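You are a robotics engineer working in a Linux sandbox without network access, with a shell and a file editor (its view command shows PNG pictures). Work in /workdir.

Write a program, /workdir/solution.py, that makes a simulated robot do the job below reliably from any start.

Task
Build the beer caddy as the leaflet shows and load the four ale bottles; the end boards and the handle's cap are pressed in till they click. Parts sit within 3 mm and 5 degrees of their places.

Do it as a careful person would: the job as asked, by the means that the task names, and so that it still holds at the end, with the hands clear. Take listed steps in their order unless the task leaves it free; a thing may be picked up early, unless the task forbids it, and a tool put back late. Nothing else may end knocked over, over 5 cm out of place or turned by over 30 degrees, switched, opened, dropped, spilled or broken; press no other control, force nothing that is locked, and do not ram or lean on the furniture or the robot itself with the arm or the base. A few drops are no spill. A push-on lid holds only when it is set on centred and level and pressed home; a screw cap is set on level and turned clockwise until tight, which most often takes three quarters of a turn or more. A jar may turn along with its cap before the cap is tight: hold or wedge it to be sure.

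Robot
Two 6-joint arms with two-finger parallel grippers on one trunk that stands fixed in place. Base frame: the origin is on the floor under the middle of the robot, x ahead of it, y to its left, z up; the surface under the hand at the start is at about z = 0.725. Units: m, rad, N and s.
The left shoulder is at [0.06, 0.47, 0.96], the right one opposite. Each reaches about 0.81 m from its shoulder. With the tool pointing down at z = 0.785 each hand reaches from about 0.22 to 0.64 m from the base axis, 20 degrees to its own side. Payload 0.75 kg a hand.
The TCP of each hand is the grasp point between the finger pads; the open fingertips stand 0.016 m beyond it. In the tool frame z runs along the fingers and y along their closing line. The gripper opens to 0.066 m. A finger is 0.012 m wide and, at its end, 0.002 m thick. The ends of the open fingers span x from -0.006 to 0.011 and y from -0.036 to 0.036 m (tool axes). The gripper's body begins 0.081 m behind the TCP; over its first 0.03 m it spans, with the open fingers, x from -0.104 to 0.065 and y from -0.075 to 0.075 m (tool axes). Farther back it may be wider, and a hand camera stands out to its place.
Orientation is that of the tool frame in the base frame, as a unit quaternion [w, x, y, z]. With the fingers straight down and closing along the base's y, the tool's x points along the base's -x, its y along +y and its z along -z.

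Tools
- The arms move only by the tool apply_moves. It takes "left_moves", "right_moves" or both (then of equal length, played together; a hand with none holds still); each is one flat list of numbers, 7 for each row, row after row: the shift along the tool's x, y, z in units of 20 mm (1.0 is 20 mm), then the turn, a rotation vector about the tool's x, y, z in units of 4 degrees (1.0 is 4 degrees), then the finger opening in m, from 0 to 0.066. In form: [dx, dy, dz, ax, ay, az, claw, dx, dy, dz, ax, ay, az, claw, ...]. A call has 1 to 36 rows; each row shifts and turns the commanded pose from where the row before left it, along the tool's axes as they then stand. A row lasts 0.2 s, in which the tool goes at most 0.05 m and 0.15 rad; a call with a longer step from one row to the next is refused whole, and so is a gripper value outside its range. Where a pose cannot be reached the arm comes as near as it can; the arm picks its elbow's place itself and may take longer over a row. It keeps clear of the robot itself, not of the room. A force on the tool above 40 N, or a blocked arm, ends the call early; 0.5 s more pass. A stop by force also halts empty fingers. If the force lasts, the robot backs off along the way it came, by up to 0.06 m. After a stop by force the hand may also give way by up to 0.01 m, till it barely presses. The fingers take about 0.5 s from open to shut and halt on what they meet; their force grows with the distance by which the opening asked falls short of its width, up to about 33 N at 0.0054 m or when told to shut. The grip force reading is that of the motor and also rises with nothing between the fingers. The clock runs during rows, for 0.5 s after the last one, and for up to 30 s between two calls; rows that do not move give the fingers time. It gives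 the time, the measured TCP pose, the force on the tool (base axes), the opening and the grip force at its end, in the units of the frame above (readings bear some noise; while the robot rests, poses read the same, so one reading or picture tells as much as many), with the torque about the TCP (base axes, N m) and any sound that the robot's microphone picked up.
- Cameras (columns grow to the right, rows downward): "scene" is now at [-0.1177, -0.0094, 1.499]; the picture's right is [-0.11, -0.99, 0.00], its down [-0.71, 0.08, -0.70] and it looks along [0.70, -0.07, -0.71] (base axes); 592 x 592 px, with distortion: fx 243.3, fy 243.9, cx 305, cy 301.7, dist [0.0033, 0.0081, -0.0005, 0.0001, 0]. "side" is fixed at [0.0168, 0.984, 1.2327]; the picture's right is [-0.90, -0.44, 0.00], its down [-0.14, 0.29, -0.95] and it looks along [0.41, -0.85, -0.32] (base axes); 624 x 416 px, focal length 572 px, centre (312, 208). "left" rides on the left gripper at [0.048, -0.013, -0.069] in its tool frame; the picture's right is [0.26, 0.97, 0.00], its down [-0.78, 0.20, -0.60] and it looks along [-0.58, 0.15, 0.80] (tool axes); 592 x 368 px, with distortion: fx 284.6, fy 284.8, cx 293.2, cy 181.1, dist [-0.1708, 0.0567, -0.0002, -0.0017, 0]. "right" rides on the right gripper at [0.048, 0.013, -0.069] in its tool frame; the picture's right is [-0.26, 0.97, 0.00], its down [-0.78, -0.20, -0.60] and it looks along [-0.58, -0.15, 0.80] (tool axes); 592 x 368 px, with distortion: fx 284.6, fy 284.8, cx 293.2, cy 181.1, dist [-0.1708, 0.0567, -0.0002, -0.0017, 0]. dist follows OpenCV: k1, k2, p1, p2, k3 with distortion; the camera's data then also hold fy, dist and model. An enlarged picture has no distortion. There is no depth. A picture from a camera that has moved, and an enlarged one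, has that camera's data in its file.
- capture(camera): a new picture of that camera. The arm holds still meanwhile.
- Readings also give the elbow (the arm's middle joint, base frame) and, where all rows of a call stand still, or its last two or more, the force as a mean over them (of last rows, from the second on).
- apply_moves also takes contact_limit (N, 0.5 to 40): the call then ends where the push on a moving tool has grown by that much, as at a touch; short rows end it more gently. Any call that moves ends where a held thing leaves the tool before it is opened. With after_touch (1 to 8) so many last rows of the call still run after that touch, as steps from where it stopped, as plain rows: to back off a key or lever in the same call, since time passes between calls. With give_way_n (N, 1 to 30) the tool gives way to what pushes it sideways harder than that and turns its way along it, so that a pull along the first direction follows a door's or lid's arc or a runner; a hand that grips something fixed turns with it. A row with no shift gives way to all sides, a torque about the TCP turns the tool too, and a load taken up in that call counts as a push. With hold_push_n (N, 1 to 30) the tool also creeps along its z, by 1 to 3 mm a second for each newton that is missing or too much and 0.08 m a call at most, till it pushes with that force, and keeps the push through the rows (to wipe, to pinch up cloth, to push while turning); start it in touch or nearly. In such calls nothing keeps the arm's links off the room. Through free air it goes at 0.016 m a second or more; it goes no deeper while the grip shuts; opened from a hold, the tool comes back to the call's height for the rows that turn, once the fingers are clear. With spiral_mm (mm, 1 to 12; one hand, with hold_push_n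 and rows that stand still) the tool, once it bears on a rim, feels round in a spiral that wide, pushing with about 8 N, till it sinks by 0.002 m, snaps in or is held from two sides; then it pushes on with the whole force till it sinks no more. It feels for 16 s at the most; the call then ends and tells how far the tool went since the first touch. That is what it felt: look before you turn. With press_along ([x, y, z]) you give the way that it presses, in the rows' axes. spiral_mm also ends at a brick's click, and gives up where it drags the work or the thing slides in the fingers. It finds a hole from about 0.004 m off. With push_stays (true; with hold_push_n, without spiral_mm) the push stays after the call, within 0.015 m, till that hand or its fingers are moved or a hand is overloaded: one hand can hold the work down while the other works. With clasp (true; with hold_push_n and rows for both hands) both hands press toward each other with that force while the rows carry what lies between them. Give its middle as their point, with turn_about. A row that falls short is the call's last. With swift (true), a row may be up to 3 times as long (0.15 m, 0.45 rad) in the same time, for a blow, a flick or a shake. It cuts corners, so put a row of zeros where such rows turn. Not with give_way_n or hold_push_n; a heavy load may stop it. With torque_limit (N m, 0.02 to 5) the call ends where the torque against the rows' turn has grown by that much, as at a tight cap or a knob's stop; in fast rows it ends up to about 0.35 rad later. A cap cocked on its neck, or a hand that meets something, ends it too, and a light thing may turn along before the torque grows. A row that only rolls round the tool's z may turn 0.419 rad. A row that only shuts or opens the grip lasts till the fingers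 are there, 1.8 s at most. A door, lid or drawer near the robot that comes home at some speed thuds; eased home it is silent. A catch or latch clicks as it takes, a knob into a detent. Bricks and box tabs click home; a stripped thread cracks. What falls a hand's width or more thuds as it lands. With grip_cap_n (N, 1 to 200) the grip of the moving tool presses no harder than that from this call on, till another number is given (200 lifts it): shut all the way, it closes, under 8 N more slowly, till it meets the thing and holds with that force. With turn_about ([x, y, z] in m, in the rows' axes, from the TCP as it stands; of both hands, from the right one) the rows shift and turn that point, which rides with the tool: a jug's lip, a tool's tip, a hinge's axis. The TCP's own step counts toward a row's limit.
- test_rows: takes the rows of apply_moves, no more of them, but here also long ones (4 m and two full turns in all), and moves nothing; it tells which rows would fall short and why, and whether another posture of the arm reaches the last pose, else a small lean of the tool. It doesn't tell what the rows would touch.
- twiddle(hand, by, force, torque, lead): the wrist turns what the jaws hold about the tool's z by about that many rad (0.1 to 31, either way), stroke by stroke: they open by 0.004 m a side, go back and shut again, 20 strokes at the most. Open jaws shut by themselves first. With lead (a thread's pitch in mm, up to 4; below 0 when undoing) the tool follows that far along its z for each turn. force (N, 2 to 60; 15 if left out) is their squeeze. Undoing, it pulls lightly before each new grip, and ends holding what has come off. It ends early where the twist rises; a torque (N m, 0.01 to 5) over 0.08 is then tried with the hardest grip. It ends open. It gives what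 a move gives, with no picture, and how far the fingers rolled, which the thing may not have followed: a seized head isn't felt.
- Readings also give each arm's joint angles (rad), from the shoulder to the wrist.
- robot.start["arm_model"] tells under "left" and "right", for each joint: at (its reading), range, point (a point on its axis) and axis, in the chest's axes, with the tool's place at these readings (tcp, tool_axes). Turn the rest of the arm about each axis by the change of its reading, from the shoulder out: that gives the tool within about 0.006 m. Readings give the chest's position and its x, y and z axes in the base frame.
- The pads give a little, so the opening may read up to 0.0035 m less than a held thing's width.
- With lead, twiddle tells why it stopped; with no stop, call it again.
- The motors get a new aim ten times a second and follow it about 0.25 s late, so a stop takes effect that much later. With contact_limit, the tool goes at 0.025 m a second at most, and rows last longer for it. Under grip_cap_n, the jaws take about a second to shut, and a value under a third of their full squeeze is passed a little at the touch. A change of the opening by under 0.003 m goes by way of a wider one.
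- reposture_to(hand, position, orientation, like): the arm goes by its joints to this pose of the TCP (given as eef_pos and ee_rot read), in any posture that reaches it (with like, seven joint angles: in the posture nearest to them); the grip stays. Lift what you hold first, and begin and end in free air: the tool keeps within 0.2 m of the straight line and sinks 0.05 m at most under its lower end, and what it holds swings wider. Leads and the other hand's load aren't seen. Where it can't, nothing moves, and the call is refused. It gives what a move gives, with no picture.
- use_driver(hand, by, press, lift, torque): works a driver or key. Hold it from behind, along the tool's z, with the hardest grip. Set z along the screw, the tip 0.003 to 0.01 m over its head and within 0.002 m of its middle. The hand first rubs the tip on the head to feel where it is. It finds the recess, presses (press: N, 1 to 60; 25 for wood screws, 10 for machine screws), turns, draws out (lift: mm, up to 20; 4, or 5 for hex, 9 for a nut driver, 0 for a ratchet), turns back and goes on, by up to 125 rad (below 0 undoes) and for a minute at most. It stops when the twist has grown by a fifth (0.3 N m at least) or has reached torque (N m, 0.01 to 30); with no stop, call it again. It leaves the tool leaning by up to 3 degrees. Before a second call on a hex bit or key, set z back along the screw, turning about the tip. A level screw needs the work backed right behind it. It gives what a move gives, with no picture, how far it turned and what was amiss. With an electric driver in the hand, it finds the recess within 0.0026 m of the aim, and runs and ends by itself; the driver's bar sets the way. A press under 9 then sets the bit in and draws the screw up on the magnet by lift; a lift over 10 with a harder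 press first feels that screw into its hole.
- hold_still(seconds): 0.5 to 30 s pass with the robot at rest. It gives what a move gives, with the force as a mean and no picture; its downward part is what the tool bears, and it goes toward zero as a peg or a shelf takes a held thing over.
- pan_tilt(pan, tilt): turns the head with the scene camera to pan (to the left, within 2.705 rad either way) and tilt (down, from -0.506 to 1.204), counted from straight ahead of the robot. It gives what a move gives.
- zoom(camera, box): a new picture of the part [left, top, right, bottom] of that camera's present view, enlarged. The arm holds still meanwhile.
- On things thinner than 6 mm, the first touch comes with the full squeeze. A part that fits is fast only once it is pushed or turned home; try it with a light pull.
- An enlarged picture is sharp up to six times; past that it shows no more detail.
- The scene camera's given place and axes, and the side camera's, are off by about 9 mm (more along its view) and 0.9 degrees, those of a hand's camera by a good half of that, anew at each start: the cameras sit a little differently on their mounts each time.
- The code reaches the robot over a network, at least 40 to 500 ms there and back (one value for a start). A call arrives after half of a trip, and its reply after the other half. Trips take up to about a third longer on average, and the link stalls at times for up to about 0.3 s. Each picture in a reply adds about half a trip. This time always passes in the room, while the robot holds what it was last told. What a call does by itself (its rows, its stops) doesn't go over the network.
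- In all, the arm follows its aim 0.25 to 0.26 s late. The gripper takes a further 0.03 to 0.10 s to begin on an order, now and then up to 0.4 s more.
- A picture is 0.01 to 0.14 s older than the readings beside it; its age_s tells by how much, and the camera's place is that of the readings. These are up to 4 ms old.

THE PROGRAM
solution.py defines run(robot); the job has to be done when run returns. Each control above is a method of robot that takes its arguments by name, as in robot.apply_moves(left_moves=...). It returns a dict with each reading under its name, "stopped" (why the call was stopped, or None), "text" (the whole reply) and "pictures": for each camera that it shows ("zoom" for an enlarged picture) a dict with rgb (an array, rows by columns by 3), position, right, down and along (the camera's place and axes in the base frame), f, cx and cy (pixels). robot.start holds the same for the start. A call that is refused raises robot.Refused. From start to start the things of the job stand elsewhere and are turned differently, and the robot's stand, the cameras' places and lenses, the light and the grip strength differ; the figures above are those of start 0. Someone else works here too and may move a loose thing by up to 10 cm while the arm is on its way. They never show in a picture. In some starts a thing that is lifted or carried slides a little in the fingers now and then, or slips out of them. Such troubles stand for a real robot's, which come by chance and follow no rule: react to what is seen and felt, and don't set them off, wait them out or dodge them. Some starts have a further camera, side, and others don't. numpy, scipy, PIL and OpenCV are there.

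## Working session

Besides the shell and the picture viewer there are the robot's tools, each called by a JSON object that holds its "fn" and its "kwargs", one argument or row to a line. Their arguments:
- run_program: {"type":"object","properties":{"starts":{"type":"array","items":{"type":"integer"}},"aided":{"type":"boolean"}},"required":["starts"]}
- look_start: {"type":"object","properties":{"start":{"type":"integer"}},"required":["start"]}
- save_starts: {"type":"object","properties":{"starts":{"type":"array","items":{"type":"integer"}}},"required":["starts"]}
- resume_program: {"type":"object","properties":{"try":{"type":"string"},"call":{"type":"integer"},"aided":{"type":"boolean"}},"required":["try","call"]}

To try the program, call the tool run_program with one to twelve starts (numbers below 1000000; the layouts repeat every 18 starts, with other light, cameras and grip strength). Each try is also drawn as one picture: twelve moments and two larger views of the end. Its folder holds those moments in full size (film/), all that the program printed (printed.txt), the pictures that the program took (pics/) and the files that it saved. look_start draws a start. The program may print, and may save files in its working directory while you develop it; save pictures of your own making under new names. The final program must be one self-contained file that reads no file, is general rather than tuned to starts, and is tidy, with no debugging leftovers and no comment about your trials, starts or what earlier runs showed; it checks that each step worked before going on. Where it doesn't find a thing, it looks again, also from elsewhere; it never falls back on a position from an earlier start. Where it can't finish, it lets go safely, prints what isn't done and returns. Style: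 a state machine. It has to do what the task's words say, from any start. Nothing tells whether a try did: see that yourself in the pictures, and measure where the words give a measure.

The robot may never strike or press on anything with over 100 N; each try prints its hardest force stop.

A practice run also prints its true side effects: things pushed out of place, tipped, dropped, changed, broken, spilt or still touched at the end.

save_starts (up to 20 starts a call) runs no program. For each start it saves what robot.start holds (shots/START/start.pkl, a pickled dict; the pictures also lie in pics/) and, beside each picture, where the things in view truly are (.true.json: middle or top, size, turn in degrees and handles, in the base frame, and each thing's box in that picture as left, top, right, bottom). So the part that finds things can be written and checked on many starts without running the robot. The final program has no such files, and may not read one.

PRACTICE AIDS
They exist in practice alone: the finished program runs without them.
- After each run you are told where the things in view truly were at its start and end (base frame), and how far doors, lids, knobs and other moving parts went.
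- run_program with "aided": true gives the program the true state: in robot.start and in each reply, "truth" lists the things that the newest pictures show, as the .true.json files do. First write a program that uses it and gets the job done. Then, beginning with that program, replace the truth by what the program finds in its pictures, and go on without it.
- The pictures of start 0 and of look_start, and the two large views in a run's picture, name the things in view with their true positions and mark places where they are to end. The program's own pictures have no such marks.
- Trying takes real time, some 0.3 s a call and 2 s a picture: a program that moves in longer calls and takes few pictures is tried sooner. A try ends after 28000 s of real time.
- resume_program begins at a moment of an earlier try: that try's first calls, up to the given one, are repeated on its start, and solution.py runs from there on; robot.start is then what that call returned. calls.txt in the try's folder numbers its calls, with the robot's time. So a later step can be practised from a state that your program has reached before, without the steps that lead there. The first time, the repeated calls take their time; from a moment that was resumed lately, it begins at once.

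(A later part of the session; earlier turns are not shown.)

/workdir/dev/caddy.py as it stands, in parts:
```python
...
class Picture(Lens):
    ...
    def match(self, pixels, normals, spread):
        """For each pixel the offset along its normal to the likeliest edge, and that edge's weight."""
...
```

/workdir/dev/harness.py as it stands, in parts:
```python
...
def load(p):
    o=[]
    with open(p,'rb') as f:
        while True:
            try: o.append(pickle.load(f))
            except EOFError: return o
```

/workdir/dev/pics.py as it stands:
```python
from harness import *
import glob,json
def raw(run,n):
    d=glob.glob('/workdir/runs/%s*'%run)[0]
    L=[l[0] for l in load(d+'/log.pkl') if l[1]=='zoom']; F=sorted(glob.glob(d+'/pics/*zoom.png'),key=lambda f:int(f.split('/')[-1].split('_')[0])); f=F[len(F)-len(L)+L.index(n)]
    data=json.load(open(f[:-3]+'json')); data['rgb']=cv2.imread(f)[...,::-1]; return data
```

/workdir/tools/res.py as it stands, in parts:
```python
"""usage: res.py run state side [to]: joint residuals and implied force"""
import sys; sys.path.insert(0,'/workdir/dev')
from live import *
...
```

{"fn": "run_program", "kwargs": {
  "starts": [37,38,45,47],
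  "aided": true
}}

```text
start 37: the program ran to its end; ended at 1422 s after 587 calls; force stops 0; side effects: none; picture: runs/039_start37/film.png
truly, at the start (base frame, m): caddy base middle [0.474, -0.084, 0.736], turned -90.0 degrees; caddy slat middle [0.383, 0.155, 0.753], turned -88.0 degrees; caddy slat middle [0.428, 0.157, 0.753], turned -88.0 degrees; caddy handle middle [0.328, 0.148, 0.751], turned 2.0 degrees; ale bottle middle [0.353, -0.253, 0.828], turned -178.0 degrees; ale bottle middle [0.358, -0.348, 0.828], turned -57.0 degrees; ale bottle middle [0.529, -0.279, 0.828], turned -72.0 degrees; ale bottle middle [0.481, -0.371, 0.828], turned 110.0 degrees; caddy end board middle [0.475, 0.158, 0.837], turned 2.0 degrees; caddy end board middle [0.525, 0.16, 0.837], turned 2.0 degrees; handle end cap middle [0.316, -0.079, 0.734], turned -142.0 degrees; mill hopper middle [0.39, -0.475, 0.752], turned -90.0 degrees; parts rack middle [0.423, 0.157, 0.745], turned -88.0 degrees; mill spindle middle [0.515, -0.48, 0.791], turned -90.0 degrees; spindle rest middle [0.515, -0.48, 0.733], turned -90.0 degrees; whole butter stick middle [0.34, 0.35, 0.747], turned -90.0 degrees
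truly, at the end (base frame, m): caddy base middle [0.365, -0.069, 0.736], turned -90.0 degrees; caddy slat middle [0.444, -0.069, 0.807], turned -90.0 degrees; caddy slat middle [0.286, -0.069, 0.807], turned -90.0 degrees; caddy handle middle [0.365, -0.068, 0.918], turned 0.0 degrees; ale bottle middle [0.405, -0.104, 0.836], turned 154.0 degrees; ale bottle middle [0.405, -0.034, 0.836], turned -11.0 degrees; ale bottle middle [0.323, -0.103, 0.836], turned -32.0 degrees; ale bottle middle [0.323, -0.034, 0.836], turned -172.0 degrees; caddy end board middle [0.365, -0.151, 0.838], turned -90.0 degrees; caddy end board middle [0.365, 0.013, 0.838], turned 90.0 degrees; handle end cap middle [0.365, -0.169, 0.918], turned 180.0 degrees; whole butter stick middle [0.34, 0.35, 0.747], turned -90.0 degrees; mill hopper middle [0.39, -0.475, 0.752], turned -90.0 degrees; half butter stick middle [0.34, 0.472, 0.747], turned -90.0 degrees; butter board middle [0.34, 0.395, 0.728], turned -90.0 degrees; microwave dish middle [0.44, 0.395, 0.748], turned -90.0 degrees
DONE 11

start 38: the program ran to its end; ended at 87 s after 53 calls; force stops 0; side effects: none; picture: runs/039_start38/film.png
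truly, at the start (base frame, m): caddy base middle [0.514, -0.049, 0.736], turned -91.0 degrees; caddy slat middle [0.424, 0.2, 0.753], turned -89.0 degrees; caddy slat middle [0.469, 0.2, 0.753], turned -89.0 degrees; caddy handle middle [0.369, 0.193, 0.751], turned 1.0 degrees; ale bottle middle [0.475, -0.204, 0.828], turned -102.0 degrees; ale bottle middle [0.454, -0.312, 0.828], turned 155.0 degrees; ale bottle middle [0.354, -0.067, 0.828], turned 25.0 degrees; ale bottle middle [0.555, -0.315, 0.828], turned -117.0 degrees; caddy end board middle [0.516, 0.201, 0.837], turned 1.0 degrees; caddy end board middle [0.566, 0.202, 0.837], turned 1.0 degrees; handle end cap middle [0.379, -0.216, 0.734], turned 154.0 degrees; parts rack middle [0.464, 0.2, 0.745], turned -89.0 degrees; salt mill base middle [0.55, -0.645, 0.766], turned -90.0 degrees; mill drawer middle [0.428, -0.52, 0.746], turned -90.0 degrees; whole butter stick middle [0.39, 0.4, 0.747], turned -90.0 degrees; butter board middle [0.39, 0.445, 0.728], turned -90.0 degrees
truly, at the end (base frame, m): caddy base middle [0.514, -0.049, 0.736], turned -91.0 degrees; caddy slat middle [0.424, 0.2, 0.753], turned -89.0 degrees; caddy slat middle [0.469, 0.2, 0.753], turned -89.0 degrees; caddy handle middle [0.369, 0.193, 0.751], turned 1.0 degrees; ale bottle middle [0.475, -0.204, 0.828], turned -102.0 degrees; ale bottle middle [0.454, -0.312, 0.828], turned 155.0 degrees; ale bottle middle [0.354, -0.067, 0.828], turned 25.0 degrees; ale bottle middle [0.555, -0.315, 0.828], turned -117.0 degrees; caddy end board middle [0.516, 0.201, 0.837], turned 1.0 degrees; caddy end board middle [0.566, 0.202, 0.837], turned 1.0 degrees; handle end cap middle [0.379, -0.216, 0.734], turned 154.0 degrees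; leaflet middle [0.723, 0.005, 0.83], turned -91.0 degrees; parts rack middle [0.464, 0.2, 0.745], turned -89.0 degrees; whole butter stick middle [0.39, 0.4, 0.747], turned -90.0 degrees; butter board middle [0.39, 0.445, 0.728], turned -90.0 degrees; half butter stick middle [0.39, 0.522, 0.747], turned -90.0 degrees
DONE 0

start 45: the program ran to its end; ended at 1054 s after 455 calls; force stops 0; side effects: caddy knob is still touched; picture: runs/039_start45/film.png
truly, at the start (base frame, m): caddy base middle [0.432, 0.051, 0.736], turned 0.0 degrees; caddy slat middle [0.397, 0.3, 0.753], turned -90.0 degrees; caddy slat middle [0.442, 0.3, 0.753], turned -90.0 degrees; caddy handle middle [0.342, 0.295, 0.751], turned 0.0 degrees; ale bottle middle [0.394, -0.127, 0.828], turned -68.0 degrees; ale bottle middle [0.383, -0.216, 0.828], turned -173.0 degrees; ale bottle middle [0.522, -0.099, 0.828], turned -67.0 degrees; ale bottle middle [0.539, -0.215, 0.828], turned -75.0 degrees; caddy end board middle [0.489, 0.3, 0.837], turned 0.0 degrees; caddy end board middle [0.539, 0.3, 0.837], turned 0.0 degrees; handle end cap middle [0.314, -0.174, 0.734], turned -6.0 degrees; mill hopper middle [0.39, -0.325, 0.752], turned -90.0 degrees; mill spindle middle [0.515, -0.33, 0.791], turned -90.0 degrees; spindle rest middle [0.515, -0.33, 0.733], turned -90.0 degrees; parts rack middle [0.437, 0.3, 0.745], turned -90.0 degrees; mill drawer middle [0.378, -0.42, 0.746], turned -90.0 degrees
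truly, at the end (base frame, m): caddy base middle [0.367, 0.053, 0.736], turned -90.0 degrees; caddy slat middle [0.445, 0.054, 0.807], turned -90.0 degrees; caddy slat middle [0.287, 0.053, 0.807], turned -90.0 degrees; caddy handle middle [0.367, 0.053, 0.918], turned 0.0 degrees; ale bottle middle [0.394, -0.127, 0.828], turned -68.0 degrees; ale bottle middle [0.383, -0.216, 0.828], turned -173.0 degrees; ale bottle middle [0.522, -0.099, 0.828], turned -67.0 degrees; ale bottle middle [0.539, -0.215, 0.828], turned -75.0 degrees; caddy end board middle [0.367, -0.029, 0.838], turned -90.0 degrees; caddy end board middle [0.366, 0.135, 0.838], turned 90.0 degrees; handle end cap middle [0.369, -0.082, 0.934], turned -4.0 degrees; mill hopper middle [0.39, -0.325, 0.752], turned -90.0 degrees; mill spindle middle [0.515, -0.33, 0.791], turned -90.0 degrees; parts rack middle [0.436, 0.3, 0.745], turned -90.0 degrees; spindle rest middle [0.515, -0.33, 0.733], turned -90.0 degrees; leaflet middle [0.659, 0.07, 0.83], turned -90.0 degrees
DONE 6

start 47: the program ran to its end; ended at 616 s after 264 calls; force stops 0; side effects: none; picture: runs/039_start47/film.png
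truly, at the start (base frame, m): caddy base middle [0.515, 0.065, 0.736], turned -90.0 degrees; caddy slat middle [0.43, 0.295, 0.753], turned -87.0 degrees; caddy slat middle [0.475, 0.297, 0.753], turned -87.0 degrees; caddy handle middle [0.376, 0.287, 0.751], turned 3.0 degrees; ale bottle middle [0.401, -0.096, 0.828], turned 81.0 degrees; ale bottle middle [0.565, -0.191, 0.828], turned -89.0 degrees; ale bottle middle [0.57, -0.088, 0.828], turned 78.0 degrees; ale bottle middle [0.42, -0.239, 0.828], turned -75.0 degrees; caddy end board middle [0.522, 0.3, 0.837], turned 3.0 degrees; caddy end board middle [0.572, 0.303, 0.837], turned 3.0 degrees; handle end cap middle [0.469, -0.108, 0.734], turned -173.0 degrees; parts rack middle [0.47, 0.297, 0.745], turned -87.0 degrees; whole butter stick middle [0.39, 0.5, 0.747], turned -90.0 degrees; butter board middle [0.39, 0.545, 0.728], turned -90.0 degrees; microwave dish middle [0.49, 0.545, 0.748], turned -90.0 degrees
truly, at the end (base frame, m): caddy base middle [0.515, 0.065, 0.736], turned -90.0 degrees; caddy slat middle [0.43, 0.295, 0.753], turned -87.0 degrees; caddy slat middle [0.475, 0.297, 0.753], turned -87.0 degrees; caddy handle middle [0.376, 0.287, 0.751], turned 3.0 degrees; ale bottle middle [0.401, -0.096, 0.828], turned 81.0 degrees; ale bottle middle [0.565, -0.191, 0.828], turned -89.0 degrees; ale bottle middle [0.57, -0.088, 0.828], turned 78.0 degrees; ale bottle middle [0.42, -0.239, 0.828], turned -75.0 degrees; caddy end board middle [0.522, 0.3, 0.837], turned 3.0 degrees; caddy end board middle [0.572, 0.303, 0.837], turned 3.0 degrees; handle end cap middle [0.469, -0.108, 0.734], turned -173.0 degrees; parts rack middle [0.47, 0.297, 0.745], turned -87.0 degrees; mill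 hopper middle [0.44, -0.325, 0.752], turned -90.0 degrees; mill drawer middle [0.428, -0.42, 0.746], turned -90.0 degrees; mill spindle middle [0.565, -0.33, 0.791], turned -90.0 degrees; leaflet middle [0.724, 0.054, 0.83], turned -93.0 degrees
DONE 0
```

```bash
cd /workdir && cat > tools/sum.py <<'E'
import sys,glob,re,os
runs=sorted(glob.glob('/workdir/runs/*')); tag=sys.argv[1] if len(sys.argv)>1 else os.path.basename(runs[-1])[:3]
for d in glob.glob('/workdir/runs/%s*'%tag):
    print('==',os.path.basename(d)); cur=None; out=[]
    def flush():
        if cur: out.append('%s@%s[%s]'%(cur[0].replace('the ','').replace('end ',''),cur[1],cur[2]))
    for l in open(d+'/log.txt'):
        m=re.match(r'([A-Z_]+) call (\d+) t (\d+) cpu \d+ (.*?)( [lr]\[.*)?\s*$',l)
        if m:
            if m[1] in('LOCATE',): flush(); cur=[m[4],m[2],'']
            if m[1]=='HAND_OVER': cur[2]+='>'
        elif l.startswith('  hook'): cur[2]+='h'
        elif l.startswith('  wiggle'): cur[2]+='w'
        elif 'snap' in l and 'None' in l: cur[2]+='*'
        elif re.match('[A-Z_]+: ',l) or '!!' in l or l.startswith(('END','Not done','Trace')) or 'Error' in l:
            if cur: cur[2]+='{%s}'%l.strip()[:130]
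            else: out.append(l.strip()[:130])
    flush(); print(' '.join(out))
E
python3 tools/sum.py
```

```text
== 039_start45
FIND_PARTS: not found: bottle base@61[] right board@85[h*] left board@133[h*] back slat@170[www] front slat@234[] handle@271[hh] handle's cap@331[{FIT: the caddy isn't seen where it was}{FIT: the caddy isn't seen where it was}{FIT: the caddy isn't seen where it was}{FIT: the caddy isn't seen where it was}{FIT: the caddy isn't seen where it was}{PLAN: there is no way to move the cap}{!! call 448 t 1036.0 None {'right hand out of reach, approached as far as the arm can': 'row 23 (row 23: joint 6 at its end (1 is }{FIT: out of reach}{PLAN: there is no way to move the cap}{Not done: the handle's cap, the back left bottle, the back right bottle, the front left bottle, the front right bottle}{END DONE call 455 t 1054 cpu 46 finished 6}]
== 039_start47
FIND_PARTS: not found: bottle FIND_PARTS: not found: bottle FIND_PARTS: not found: bottle FIND_PARTS: not found: bottle FIND_PARTS: not found: bottle FIND_PARTS: not found: bottle FIND_PARTS: not found: bottle FIND_PARTS: not found: bottle Not done: the right end board, the left end board, the back slat, the front slat, the handle, the handle's cap, the back left bott END DONE call 264 t 616 cpu 39 finished 0
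== 039_start38
base@37[{PLAN: there is no way to move the base}{PLAN: there is no way to move the base}{PLAN: there is no way to move the base}{PLAN: there is no way to move the base}{PLAN: there is no way to move the base}{PLAN: there is no way to move the base}{PLAN: there is no way to move the base}{PLAN: there is no way to move the base}{Not done: the right end board, the left end board, the back slat, the front slat, the handle, the handle's cap, the back left bott}{END DONE call 53 t 87 cpu 13 finished 0}]
== 039_start37
FIND_PARTS: not found: bottle aside cap@61[] base@82[] right board@103[>h*] left board@153[h*] back slat@186[>] front slat@236[w] handle@278[hh] handle's cap@334[] aside bottle@337[] handle's cap@356[h*] back left bottle@392[ww] back right bottle@442[ww] front left bottle@496[] front right bottle@539[{END DONE call 587 t 1422 cpu 79 finished 11}]
```

```bash
cd /workdir && head -75 runs/039_start47/log.txt | cut -c1-170; grep spot runs/039_start38/log.txt | cut -c1-150
```

```text
FIND_BASE call 0 t 0 cpu 0 None 
      see 4 scene base ok 0.81/795/z2 0.81/795/z2 0.81/795/z2 moved 1.0 mm 0.1 deg
   spot 4 scene base [528.  69.] [526,78,74]0.83 [532,84,72]0.51 [532,96,69]0.84
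CALIBRATE call 4 t 0 cpu 2 None 
      see 7 left base ok 0.96/697/z4 moved 21.5 mm 4.5 deg
      see 9 left base ok 0.98/718/z2 moved 2.5 mm 0.5 deg
      see 11 left base ok 0.96/725/z1 moved 1.3 mm 0.2 deg
      see 13 left base ok 0.97/716/z2 moved 1.8 mm 0.4 deg
      see 16 right base ok 0.99/725/z2 moved 11.8 mm 1.7 deg
      see 18 right base ok 0.99/725/z2 moved 2.2 mm 0.3 deg
      see 20 right base ok 0.98/725/z1 moved 1.8 mm 0.3 deg
      see 22 right base ok 0.96/792/z1 moved 1.0 mm 0.2 deg
FIND_PARTS call 22 t 47 cpu 4 None 
   spot 23 right rack False [532,228,37]0.41 [508,234,36]0.36 [448,144,34]0.46
      see 24 right brink ok 1.00/53/z0 moved 0.1 mm 0.0 deg
   spot 24 right brink [328.  96.] [328,96,86]1.00 [328,48,84]1.00 [328,72,84]1.00
   spot 24 right bottle False
      see 25 right cap ok 0.46/93/z2 0.46/99/z1 0.76/32/z4 moved 26.4 mm 0.1 deg
   spot 25 right cap [413. -98.] [406,-72,45]0.70
   spot 27 right rack False [430,90,29]0.40 [430,66,28]0.36 [394,78,27]0.36
      see 28 right bottle ok 0.81/139/z3 moved 1.8 mm 7.4 deg
   spot 28 right bottle [ 428. -234.] [574,-198,69]0.00 [424,-228,57]0.71
   spot 28 right bottle False [574,-198,69]0.00
      see 32 left rack ok 0.96/1264/z3 moved 0.6 mm 0.1 deg
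   spot 32 left rack [480. 301.] [436,252,52]0.37 [478,318,50]0.94 [472,294,49]0.94
   spot 32 left bottle False
      see 35 left bottle ok 0.75/162/z2 moved 0.8 mm 0.1 deg
   spot 35 left bottle [ 576. -188.] [586,-186,61]0.75 [586,-78,57]0.62
      see 36 left bottle ok 0.58/181/z3 0.76/181/z4 moved 7.4 mm 4.9 deg
   spot 36 left bottle [582. -85.] [586,-78,57]0.60
   spot 36 left bottle False
   spot 38 left bottle False
   spot 42 right bottle False
   spot 45 left bottle False
   spot 47 left bottle False
   spot 49 left bottle False
   spot 51 left bottle False
FIND_PARTS: not found: bottle
RECOVER call 51 t 112 cpu 15 None 
FIND_BASE call 51 t 112 cpu 15 None 
      see 56 left base ok 0.97/433/z1 moved 0.2 mm 0.0 deg
   spot 56 left base [526.  69.] [526,66,71]0.96 [472,60,70]0.42 [526,66,68]0.48
CALIBRATE call 56 t 116 cpu 16 None 
FIND_PARTS call 58 t 126 cpu 16 None 
   spot 59 right bottle False
   spot 61 left bottle False
   spot 64 right bottle False
   spot 67 left bottle False
   spot 69 left bottle False
   spot 71 left bottle False
   spot 73 left bottle False
   spot 77 right bottle False
   spot 80 left bottle False
   spot 82 left bottle False
FIND_PARTS: not found: bottle
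RECOVER call 82 t 184 cpu 18 None 
FIND_BASE call 82 t 184 cpu 18 None 
      see 87 left base ok 0.99/694/z2 moved 0.4 mm 0.2 deg
   spot 87 left base [526.  67.] [520,60,75]0.47 [526,54,71]0.98 [472,60,70]0.50
CALIBRATE call 87 t 188 cpu 20 None 
FIND_PARTS call 88 t 195 cpu 20 None 
   spot 89 right bottle False
   spot 91 left bottle False
   spot 94 right bottle False
   spot 97 left bottle False
   spot 100 right bottle False
   spot 103 left bottle False
   spot 105 left bottle False
   spot 107 left bottle False
   spot 109 left bottle False
   spot 111 left bottle False
FIND_PARTS: not found: bottle
RECOVER call 111 t 257 cpu 22 None 
FIND_BASE call 111 t 257 cpu 22 None 
      see 116 left base ok 0.89/559/z1 moved 0.2 mm 0.1 deg
   spot 3 scene base False [436,-96,52]0.28 [520,-72,51]0.50 [538,-90,51]0.46
   spot 4 side base False [478,-54,53]0.59 [508,-24,52]0.35 [478,-66,52]0.42
   spot 8 left base [515. -47.] [514,-48,67]0.97 [544,-48,66]0.58 [580,-72,65]0.47
   spot 27 right rack [462. 202.] [460,204,51]0.94 [460,132,40]0.57 [466,168,36]0.94
   spot 28 right brink [619. -49.] [622,-24,78]0.99 [622,-48,78]1.00 [622,-72,76]1.00
   spot 29 right bottle [ 478. -202.] [484,-198,60]0.78 [358,-54,56]0.62
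   spot 30 right bottle [356. -64.] [358,-54,56]0.64
   spot 30 right bottle False
   spot 30 right cap False [526,-240,46]0.00
   spot 33 right bottle [ 555. -310.] [568,-312,96]0.87 [448,-306,64]0.59
   spot 34 right bottle [ 456. -308.] [448,-306,64]0.70
   spot 35 right cap [ 380. -213.] [388,-204,55]0.87
```

```bash
cd /workdir && cat > tools/pm.py <<'E'
"""montage of raw pictures (or overlays with ov) of a run: run cols scale calls..."""
import sys,os; sys.path.insert(0,'/workdir/dev')
from pics import *
run,cols,w=sys.argv[1],int(sys.argv[2]),int(sys.argv[3]); ims=[]
for c in sys.argv[4:]:
    f=glob.glob('/workdir/runs/%s*/ov/%03d.jpg'%(run,abs(int(c))))
    im=cv2.imread(f[0]) if f and int(c)>0 else np.ascontiguousarray(raw(run,abs(int(c)))['rgb'][...,::-1])
    h=int(w*.7); s=min(w/im.shape[1],h/im.shape[0]); im=cv2.resize(im,None,fx=s,fy=s,interpolation=cv2.INTER_AREA)[:h,:w]
    o=np.zeros((h,w,3),np.uint8); o[:im.shape[0],:im.shape[1]]=im; cv2.putText(o,c,(3,14),0,.5,(0,255,255)); ims.append(o)
ims+=[ims[0]*0]*(-len(ims)%cols); cv2.imwrite('/tmp/m.png',np.vstack([np.hstack(ims[i:i+cols]) for i in range(0,len(ims),cols)]))
E
python3 tools/pm.py 039_start47 4 360 -23 25 -27 -31 -34 -38 -42 -45; sed -n '/^LOCATE call 331/,$p' runs/039_start45/log.txt | sed 's/doubt \[[^]]*\]//' | cut -c1-200 | head -64
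```

```text
LOCATE call 331 t 702 cpu 35 the handle's cap 
      see 334 right cap ok 0.90/103/z2 moved 1.3 mm 3.3 deg
PLAN call 334 t 716 cpu 35 the handle's cap 
GRASP call 334 t 716 cpu 35 the handle's cap r[ 0 -6 19] z[ 0.2 -0.2 -0.9][ 1.   0.6  1.9 -0.5  0.8 -1. ]
      see 336 right cap ok 1.00/62/z1 moved 0.5 mm 0.2 deg
  grip right 339 0 -> 28.3
      see 341 right cap ok 1.00/54/z0 moved 0.8 mm 0.5 deg
PLAN call 341 t 731 cpu 35 the handle's cap 
CARRY call 341 t 731 cpu 35 the handle's cap 
FIT call 343 t 742 cpu 35 the handle's cap 
      see 345 left base ok 0.93/876/z3 moved 0.7 mm 0.1 deg
      see 345 left cap ok 0.71/89/z2 0.85/82/z1 moved 0.9 mm 1.7 deg
      see 346 right base ok 0.61/106/z2 0.92/111/z2 moved 1.7 mm 0.5 deg
      see 346 right cap ok 0.82/70/z1 moved 1.0 mm 0.7 deg
      see 347 scene base ok 0.85/1619/z4 moved 2.0 mm 0.4 deg
      see 347 scene cap ok 0.93/80/z2 moved 0.7 mm 0.2 deg
  watch 347 off [-67.2 -21.5  11. ] rot [ -2.5 -43.3  20.9]  caddy [364.1  40.4] 0.1
      see 352 right base NO 0.00/8/z0 0.00/8/z0 0.00/8/z0 moved 0.0 mm 0.0 deg
      see 352 right cap ok 0.84/44/z1 moved 0.5 mm 0.1 deg
FIT: the caddy isn't seen where it was
RECOVER call 352 t 765 cpu 36 the handle's cap 
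      see 355 right cap ok 0.93/45/z1 moved 0.5 mm 1.4 deg
      see 358 left cap ok 0.95/89/z1 moved 0.4 mm 1.5 deg
      see 360 left base ok 0.91/1178/z3 moved 0.6 mm 0.1 deg
PLAN call 360 t 784 cpu 37 the handle's cap 
CARRY call 360 t 784 cpu 37 the handle's cap 
FIT call 363 t 796 cpu 37 the handle's cap 
      see 365 left base ok 0.93/752/z2 moved 0.9 mm 0.1 deg
      see 365 left cap ok 0.65/78/z1 0.63/75/z1 0.65/70/z1 moved 2.1 mm 2.2 deg
      see 366 right base NO 0.00/6/z0 0.00/6/z0 0.00/6/z0 moved 0.0 mm 0.0 deg
      see 366 right cap ok 1.00/38/z2 moved 1.9 mm 0.5 deg
      see 367 scene base ok 0.88/1617/z3 moved 0.6 mm 0.0 deg
      see 367 scene cap ok 0.83/73/z2 moved 0.9 mm 1.3 deg
  watch 367 off [ -0.6 -41.    3.3] rot [ 1.5 -2.6  0.9]  caddy [364.2  40.4] 0.1
      see 371 right base NO 0.00/10/z0 0.00/10/z0 0.00/10/z0 moved 0.0 mm 0.0 deg
      see 371 right cap ok 0.96/51/z1 moved 0.8 mm 0.3 deg
FIT: the caddy isn't seen where it was
RECOVER call 371 t 816 cpu 38 the handle's cap 
      see 374 right cap ok 0.92/52/z1 moved 0.2 mm 2.5 deg
      see 376 left cap ok 0.79/70/z2 moved 0.8 mm 3.4 deg
      see 378 left base ok 0.94/1312/z2 moved 0.3 mm 0.1 deg
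PLAN call 378 t 832 cpu 39 the handle's cap 
CARRY call 378 t 832 cpu 39 the handle's cap 
FIT call 380 t 843 cpu 39 the handle's cap 
      see 382 left base ok 0.92/991/z3 moved 0.3 mm 0.2 deg
      see 382 left cap ok 0.86/85/z1 moved 0.9 mm 0.7 deg
      see 383 right base NO 0.00/4/z0 0.00/4/z0 0.00/4/z0 moved 0.0 mm 0.0 deg
      see 383 right cap ok 0.94/47/z1 moved 0.7 mm 0.2 deg
      see 384 scene base ok 0.88/1614/z2 moved 0.2 mm 0.2 deg
      see 384 scene cap ok 0.84/75/z2 moved 0.9 mm 0.8 deg
  watch 384 off [  0.9 -38.8   4.7] rot [ 1.6 -0.5 -0.6]  caddy [364.2  40.4] 0.1
      see 389 right base NO 0.00/11/z0 0.00/11/z0 0.00/11/z0 moved 0.0 mm 0.0 deg
      see 389 right cap ok 0.96/40/z0 moved 0.3 mm 0.1 deg
FIT: the caddy isn't seen where it was
RECOVER call 389 t 865 cpu 40 the handle's cap 
      see 392 right cap ok 0.92/54/z0 moved 0.1 mm 0.6 deg
      see 394 left cap ok 0.90/77/z2 moved 1.2 mm 3.8 deg
      see 396 left base ok 0.94/1303/z2 moved 0.4 mm 0.1 deg
PLAN call 396 t 879 cpu 40 the handle's cap 
CARRY call 396 t 879 cpu 40 the handle's cap 
FIT call 398 t 890 cpu 40 the handle's cap 
      see 400 left base ok 0.94/552/z1 moved 0.5 mm 0.1 deg
      see 400 left cap ok 0.84/76/z1 moved 1.3 mm 1.8 deg
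      see 401 right base NO 0.00/4/z0 0.00/4/z0 0.00/4/z0 moved 0.0 mm 0.0 deg
```

View /tmp/m.png

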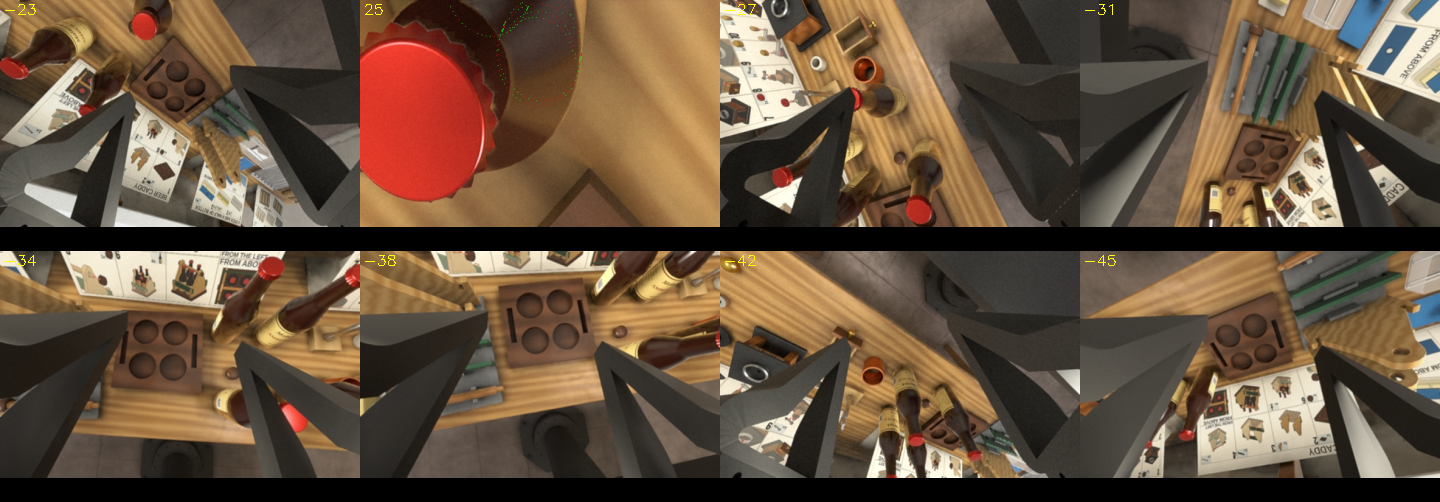

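```bash
cd /workdir && cat src/d_linkage.py | sed -n 3,66p; cd dev && python3 - <<'E'
from live import *
L={l[0]:l for l in load('../runs/039_start45/log.pkl')}
for n in (340,342,343,344,348,349,350,351,353,354,361,362,363,379,380,447,448,449):
    _,name,k,r=L[n]
    if name=='apply_moves': print(n,{a:len(b)//7 for a,b in k.items()},r['time_s'],np.array(r['right_joint angles']),r['right_eef_pos'],[ (a,str(b)[:300]) for a,b in r.items() if 'own' in a or 'allow' in a or 'reach' in a])
J=pickle.load(open('../runs/039_start45/state_343.pkl','rb')); a=J.scene.right; print(a.aim,a.q,a.last_way)
E
grep -n "^[A-Z]" ../runs/039_start45/log.txt | tail -22 | cut -c1-80
```

```text
class Linkage:
    """Kinematics of one arm from its shoulder, for one or many postures at a time."""

    AXES = (2, 1, 1, 2, 1, 2)
    WEIGHTS = {2: 6.2, 3: 5.9, 6: 2.1}
    STRENGTH = 9.55

    def __init__(self, model):
        at, limits, points, axes = (np.delete(model[key], 2, 0) for key in ("at", "range", "point", "axis"))
        upper, fore, hand = points[2] - points[1], points[4] - points[2], model["tcp"] - points[4]
        self.shoulder = points[1]
        self.lengths = (0, norm(upper), norm(fore), 0, 0, norm(hand))
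        self.signs = np.where(np.array(self.AXES) == 2, axes[0][2], 1)
        bend = np.arctan2(upper @ np.cross(axes[1], Z), upper[2]) - at[1]
        self.bends = np.array([0, bend, -bend, 0, 0, 0])
        self.low, self.high = limits[:, 0] + 0.08, limits[:, 1] - 0.08
        self.high[1], self.low[2], self.low[4] = limits[1, 1], bend + 0.18, 0.2

    def links(self, q):
        angles = q * self.signs + self.bends
        frames = [np.eye(4)]
        for joint, (axis, length) in enumerate(zip(self.AXES, self.lengths)):
            a, b = (axis + 1) % 3, (axis + 2) % 3
            hinge = np.zeros(angles.shape[:-1] + (4, 4)) + np.eye(4)
            hinge[..., a, a] = hinge[..., b, b] = np.cos(angles[..., joint])
            hinge[..., b, a] = np.sin(angles[..., joint])
            hinge[..., a, b] = -hinge[..., b, a]
            hinge[..., :3, 3] = length * hinge[..., :3, 2]
            frames.append(frames[-1] @ hinge)
        return frames

    def tool(self, q):
        return self.links(q)[-1]

    def jacobian(self, q):
        """The tool's twist, in its own frame, for a turn of each joint."""
        frames = self.links(q)
        back = inv(frames[-1])
        return np.array([adjoint(back @ T)[:, 3 + axis] for T, axis in zip(frames, self.AXES)]).T * self.signs

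    def solve(self, T):
        """The posture for a tool pose; beyond the reach the elbow comes out straight."""
        _, upper, fore, _, _, hand = self.lengths
        x, y, z = np.moveaxis(T[..., :3, 3] - hand * T[..., :3, 2], -1, 0)
        cosine = (x * x + y * y + z * z - upper ** 2 - fore ** 2) / (2 * upper * fore)
        elbow = np.arccos(np.clip(cosine, -1, 1))
        lift = np.arctan2(np.hypot(x, y), z) - np.arctan2(fore * np.sin(elbow), upper + fore * np.cos(elbow))
        angles = np.stack([np.arctan2(y, x), lift, elbow, 0 * x, 0 * x, 0 * x], -1)
        forearm = self.tool((angles - self.bends) * self.signs)
        R = np.swapaxes(forearm[..., :3, :3], -1, -2) @ T[..., :3, :3]
        angles[..., 3] = np.arctan2(R[..., 1, 2], R[..., 0, 2])
        angles[..., 4] = np.arccos(np.clip(R[..., 2, 2], -1, 1))
        angles[..., 5] = np.arctan2(R[..., 2, 1], -R[..., 2, 0])
        return (angles - self.bends) * self.signs

    def slack(self, q, weight=0):
        """How far a posture keeps from the joints' limits and from the most that the shoulder can lift."""
        upper, fore = q[..., 1] + self.bends[1], q[..., 1] + q[..., 2]
        hand = np.cos(q[..., 4]) * np.sin(fore) + np.sin(q[..., 4]) * np.cos(q[..., 3]) * np.cos(fore)
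        reaches = np.cumsum(np.stack([np.sin(upper), np.sin(fore), hand], -1) * np.take(self.lengths, (1, 2, 5)), -1)
        torque = reaches @ [*self.WEIGHTS.values()] + weight * reaches[..., 2]
        return np.minimum(np.minimum(q - self.low, self.high - q).min(-1), (self.STRENGTH - torque) / 3)


340 {'right_moves': 10} 731.1 [ 1.03  0.55  0.    1.86 -0.44  0.9  -1.09] [0.3149, -0.1752, 0.7732] [("right joints allow a turn about the tool's z of", '[4.014, -1.92]')]
342 {'right_moves': 36} 739.3 [0.73 0.35 0.   2.02 1.41 1.24 0.41] [0.2252, -0.0699, 0.9385] [("right joints allow a turn about the tool's z of", '[2.618, -3.491]')]
343 {'right_moves': 9} 741.7 [0.63 0.53 0.   2.17 2.09 1.44 1.09] [0.3075, -0.078, 0.9372] [("right joints allow a turn about the tool's z of", '[1.92, -4.014]')]
344 {'left_moves': 16} 745.8 [0.63 0.53 0.   2.17 2.09 1.45 1.09] [0.3076, -0.0789, 0.9364] [("left joints allow a turn about the tool's z of", '[3.491, -2.618]')]
348 {'left_moves': 20} 751.4 [0.62 0.53 0.   2.18 2.09 1.45 1.09] [0.3075, -0.0792, 0.9356] [("left joints allow a turn about the tool's z of", '[2.094, -3.84]')]
349 {'left_moves': 18} 755.6 [0.62 0.53 0.   2.18 2.09 1.45 1.09] [0.3075, -0.0794, 0.9353] [("left joints allow a turn about the tool's z of", '[2.094, -3.84]')]
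350 {'right_moves': 22} 760.6 [0.69 0.4  0.   2.23 2.48 1.02 1.72] [0.3665, -0.0773, 0.9284] [("right joints allow a turn about the tool's z of", '[1.222, -4.712]')]
351 {'right_moves': 17} 764.7 [0.7  0.39 0.   2.23 2.48 1.02 1.72] [0.3672, -0.0778, 0.93] [("right joints allow a turn about the tool's z of", '[1.222, -4.712]')]
353 {'left_moves': 10} 767.6 [0.69 0.39 0.   2.23 2.48 1.02 1.72] [0.3673, -0.0778, 0.9302] [("left joints allow a turn about the tool's z of", '[2.094, -3.84]')]
354 {'right_moves': 9} 770.0 [0.65 0.37 0.   2.27 2.44 1.05 1.73] [0.3678, -0.0946, 0.9321] [("right joints allow a turn about the tool's z of", '[1.222, -4.712]')]
361 {'left_moves': 36} 791.8 [0.65 0.37 0.   2.27 2.44 1.06 1.73] [0.3677, -0.095, 0.9321] [("left joints allow a turn about the tool's z of", '[2.793, -3.142]')]
362 {'left_moves': 2} 792.8 [0.65 0.37 0.   2.27 2.44 1.06 1.73] [0.3677, -0.0951, 0.9321] [("left joints allow a turn about the tool's z of", '[2.793, -3.142]')]
363 {'right_moves': 11} 795.6 [0.65 0.48 0.   2.27 2.52 1.3  1.69] [0.3684, -0.0956, 0.9302] [("right joints allow a turn about the tool's z of", '[1.222, -4.712]')]
379 {'left_moves': 16} 836.5 [0.67 0.34 0.   2.27 2.46 0.98 1.78] [0.369, -0.0936, 0.9343] [("left joints allow a turn about the tool's z of", '[2.793, -3.142]')]
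380 {'right_moves': 28} 842.8 [0.66 0.47 0.   2.27 2.55 1.27 1.7 ] [0.37, -0.0935, 0.9322] [("right joints allow a turn about the tool's z of", '[1.222, -4.712]')]
447 {'right_moves': 36} 1030.8 [0.61 0.34 0.   2.12 2.   0.86 3.02] [0.37, -0.0829, 0.9287] [("right joints allow a turn about the tool's z of", '[0.0, -6.109]')]
448 {'right_moves': 36} 1036.0 [0.65 0.33 0.   2.11 1.99 0.79 3.02] [0.3666, -0.0763, 0.925] [('right hand out of reach, approached as far as the arm can', 'row 23 (row 23: joint 6 at its end (1 is at the shoulder); short by 0.012 m and 0.052 rad)'), ("right joints allow a turn about the tool's z of", '[0.0, -6.109]')]
449 {'left_moves': 10} 1038.6 [0.65 0.33 0.   2.11 1.99 0.79 3.02] [0.3672, -0.076, 0.9258] [("left joints allow a turn about the tool's z of", '[0.698, -5.236]')]
[0.66 0.49 2.28 2.56 1.3  1.68] [0.63 0.53 2.17 2.09 1.44 1.09] [array([ 1.03,  0.55,  1.86, -0.44,  0.91, -1.09]), array([ 1.  , -0.03,  1.86, -0.24,  0.86, -1.55]), array([0.66, 0.49, 2.28, 2.56, 1.3 , 1.68])]
470:CARRY call 396 t 879 cpu 40 the handle's cap 
471:FIT call 398 t 890 cpu 40 the handle's cap 
481:FIT: the caddy isn't seen where it was
482:RECOVER call 407 t 913 cpu 41 the handle's cap 
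486:PLAN call 414 t 929 cpu 42 the handle's cap 
487:CARRY call 414 t 929 cpu 42 the handle's cap 
488:FIT call 417 t 946 cpu 42 the handle's cap 
498:FIT: the caddy isn't seen where it was
499:RECOVER call 425 t 966 cpu 43 the handle's cap 
503:PLAN call 432 t 981 cpu 44 the handle's cap 
504:PLAN: there is no way to move the cap
505:RECOVER call 432 t 981 cpu 44 the handle's cap 
509:PLAN call 437 t 991 cpu 44 the handle's cap 
510:CARRY call 437 t 991 cpu 44 the handle's cap 
511:FIT call 439 t 1003 cpu 44 the handle's cap 
520:FIT: out of reach
521:RECOVER call 448 t 1036 cpu 45 the handle's cap 
525:PLAN call 455 t 1054 cpu 46 the handle's cap 
526:PLAN: there is no way to move the cap
527:GIVE_UP call 455 t 1054 cpu 46 the handle's cap 
528:Not done: the handle's cap, the back left bottle, the back right bottle, the
529:END DONE call 455 t 1054 cpu 46 finished 6
```

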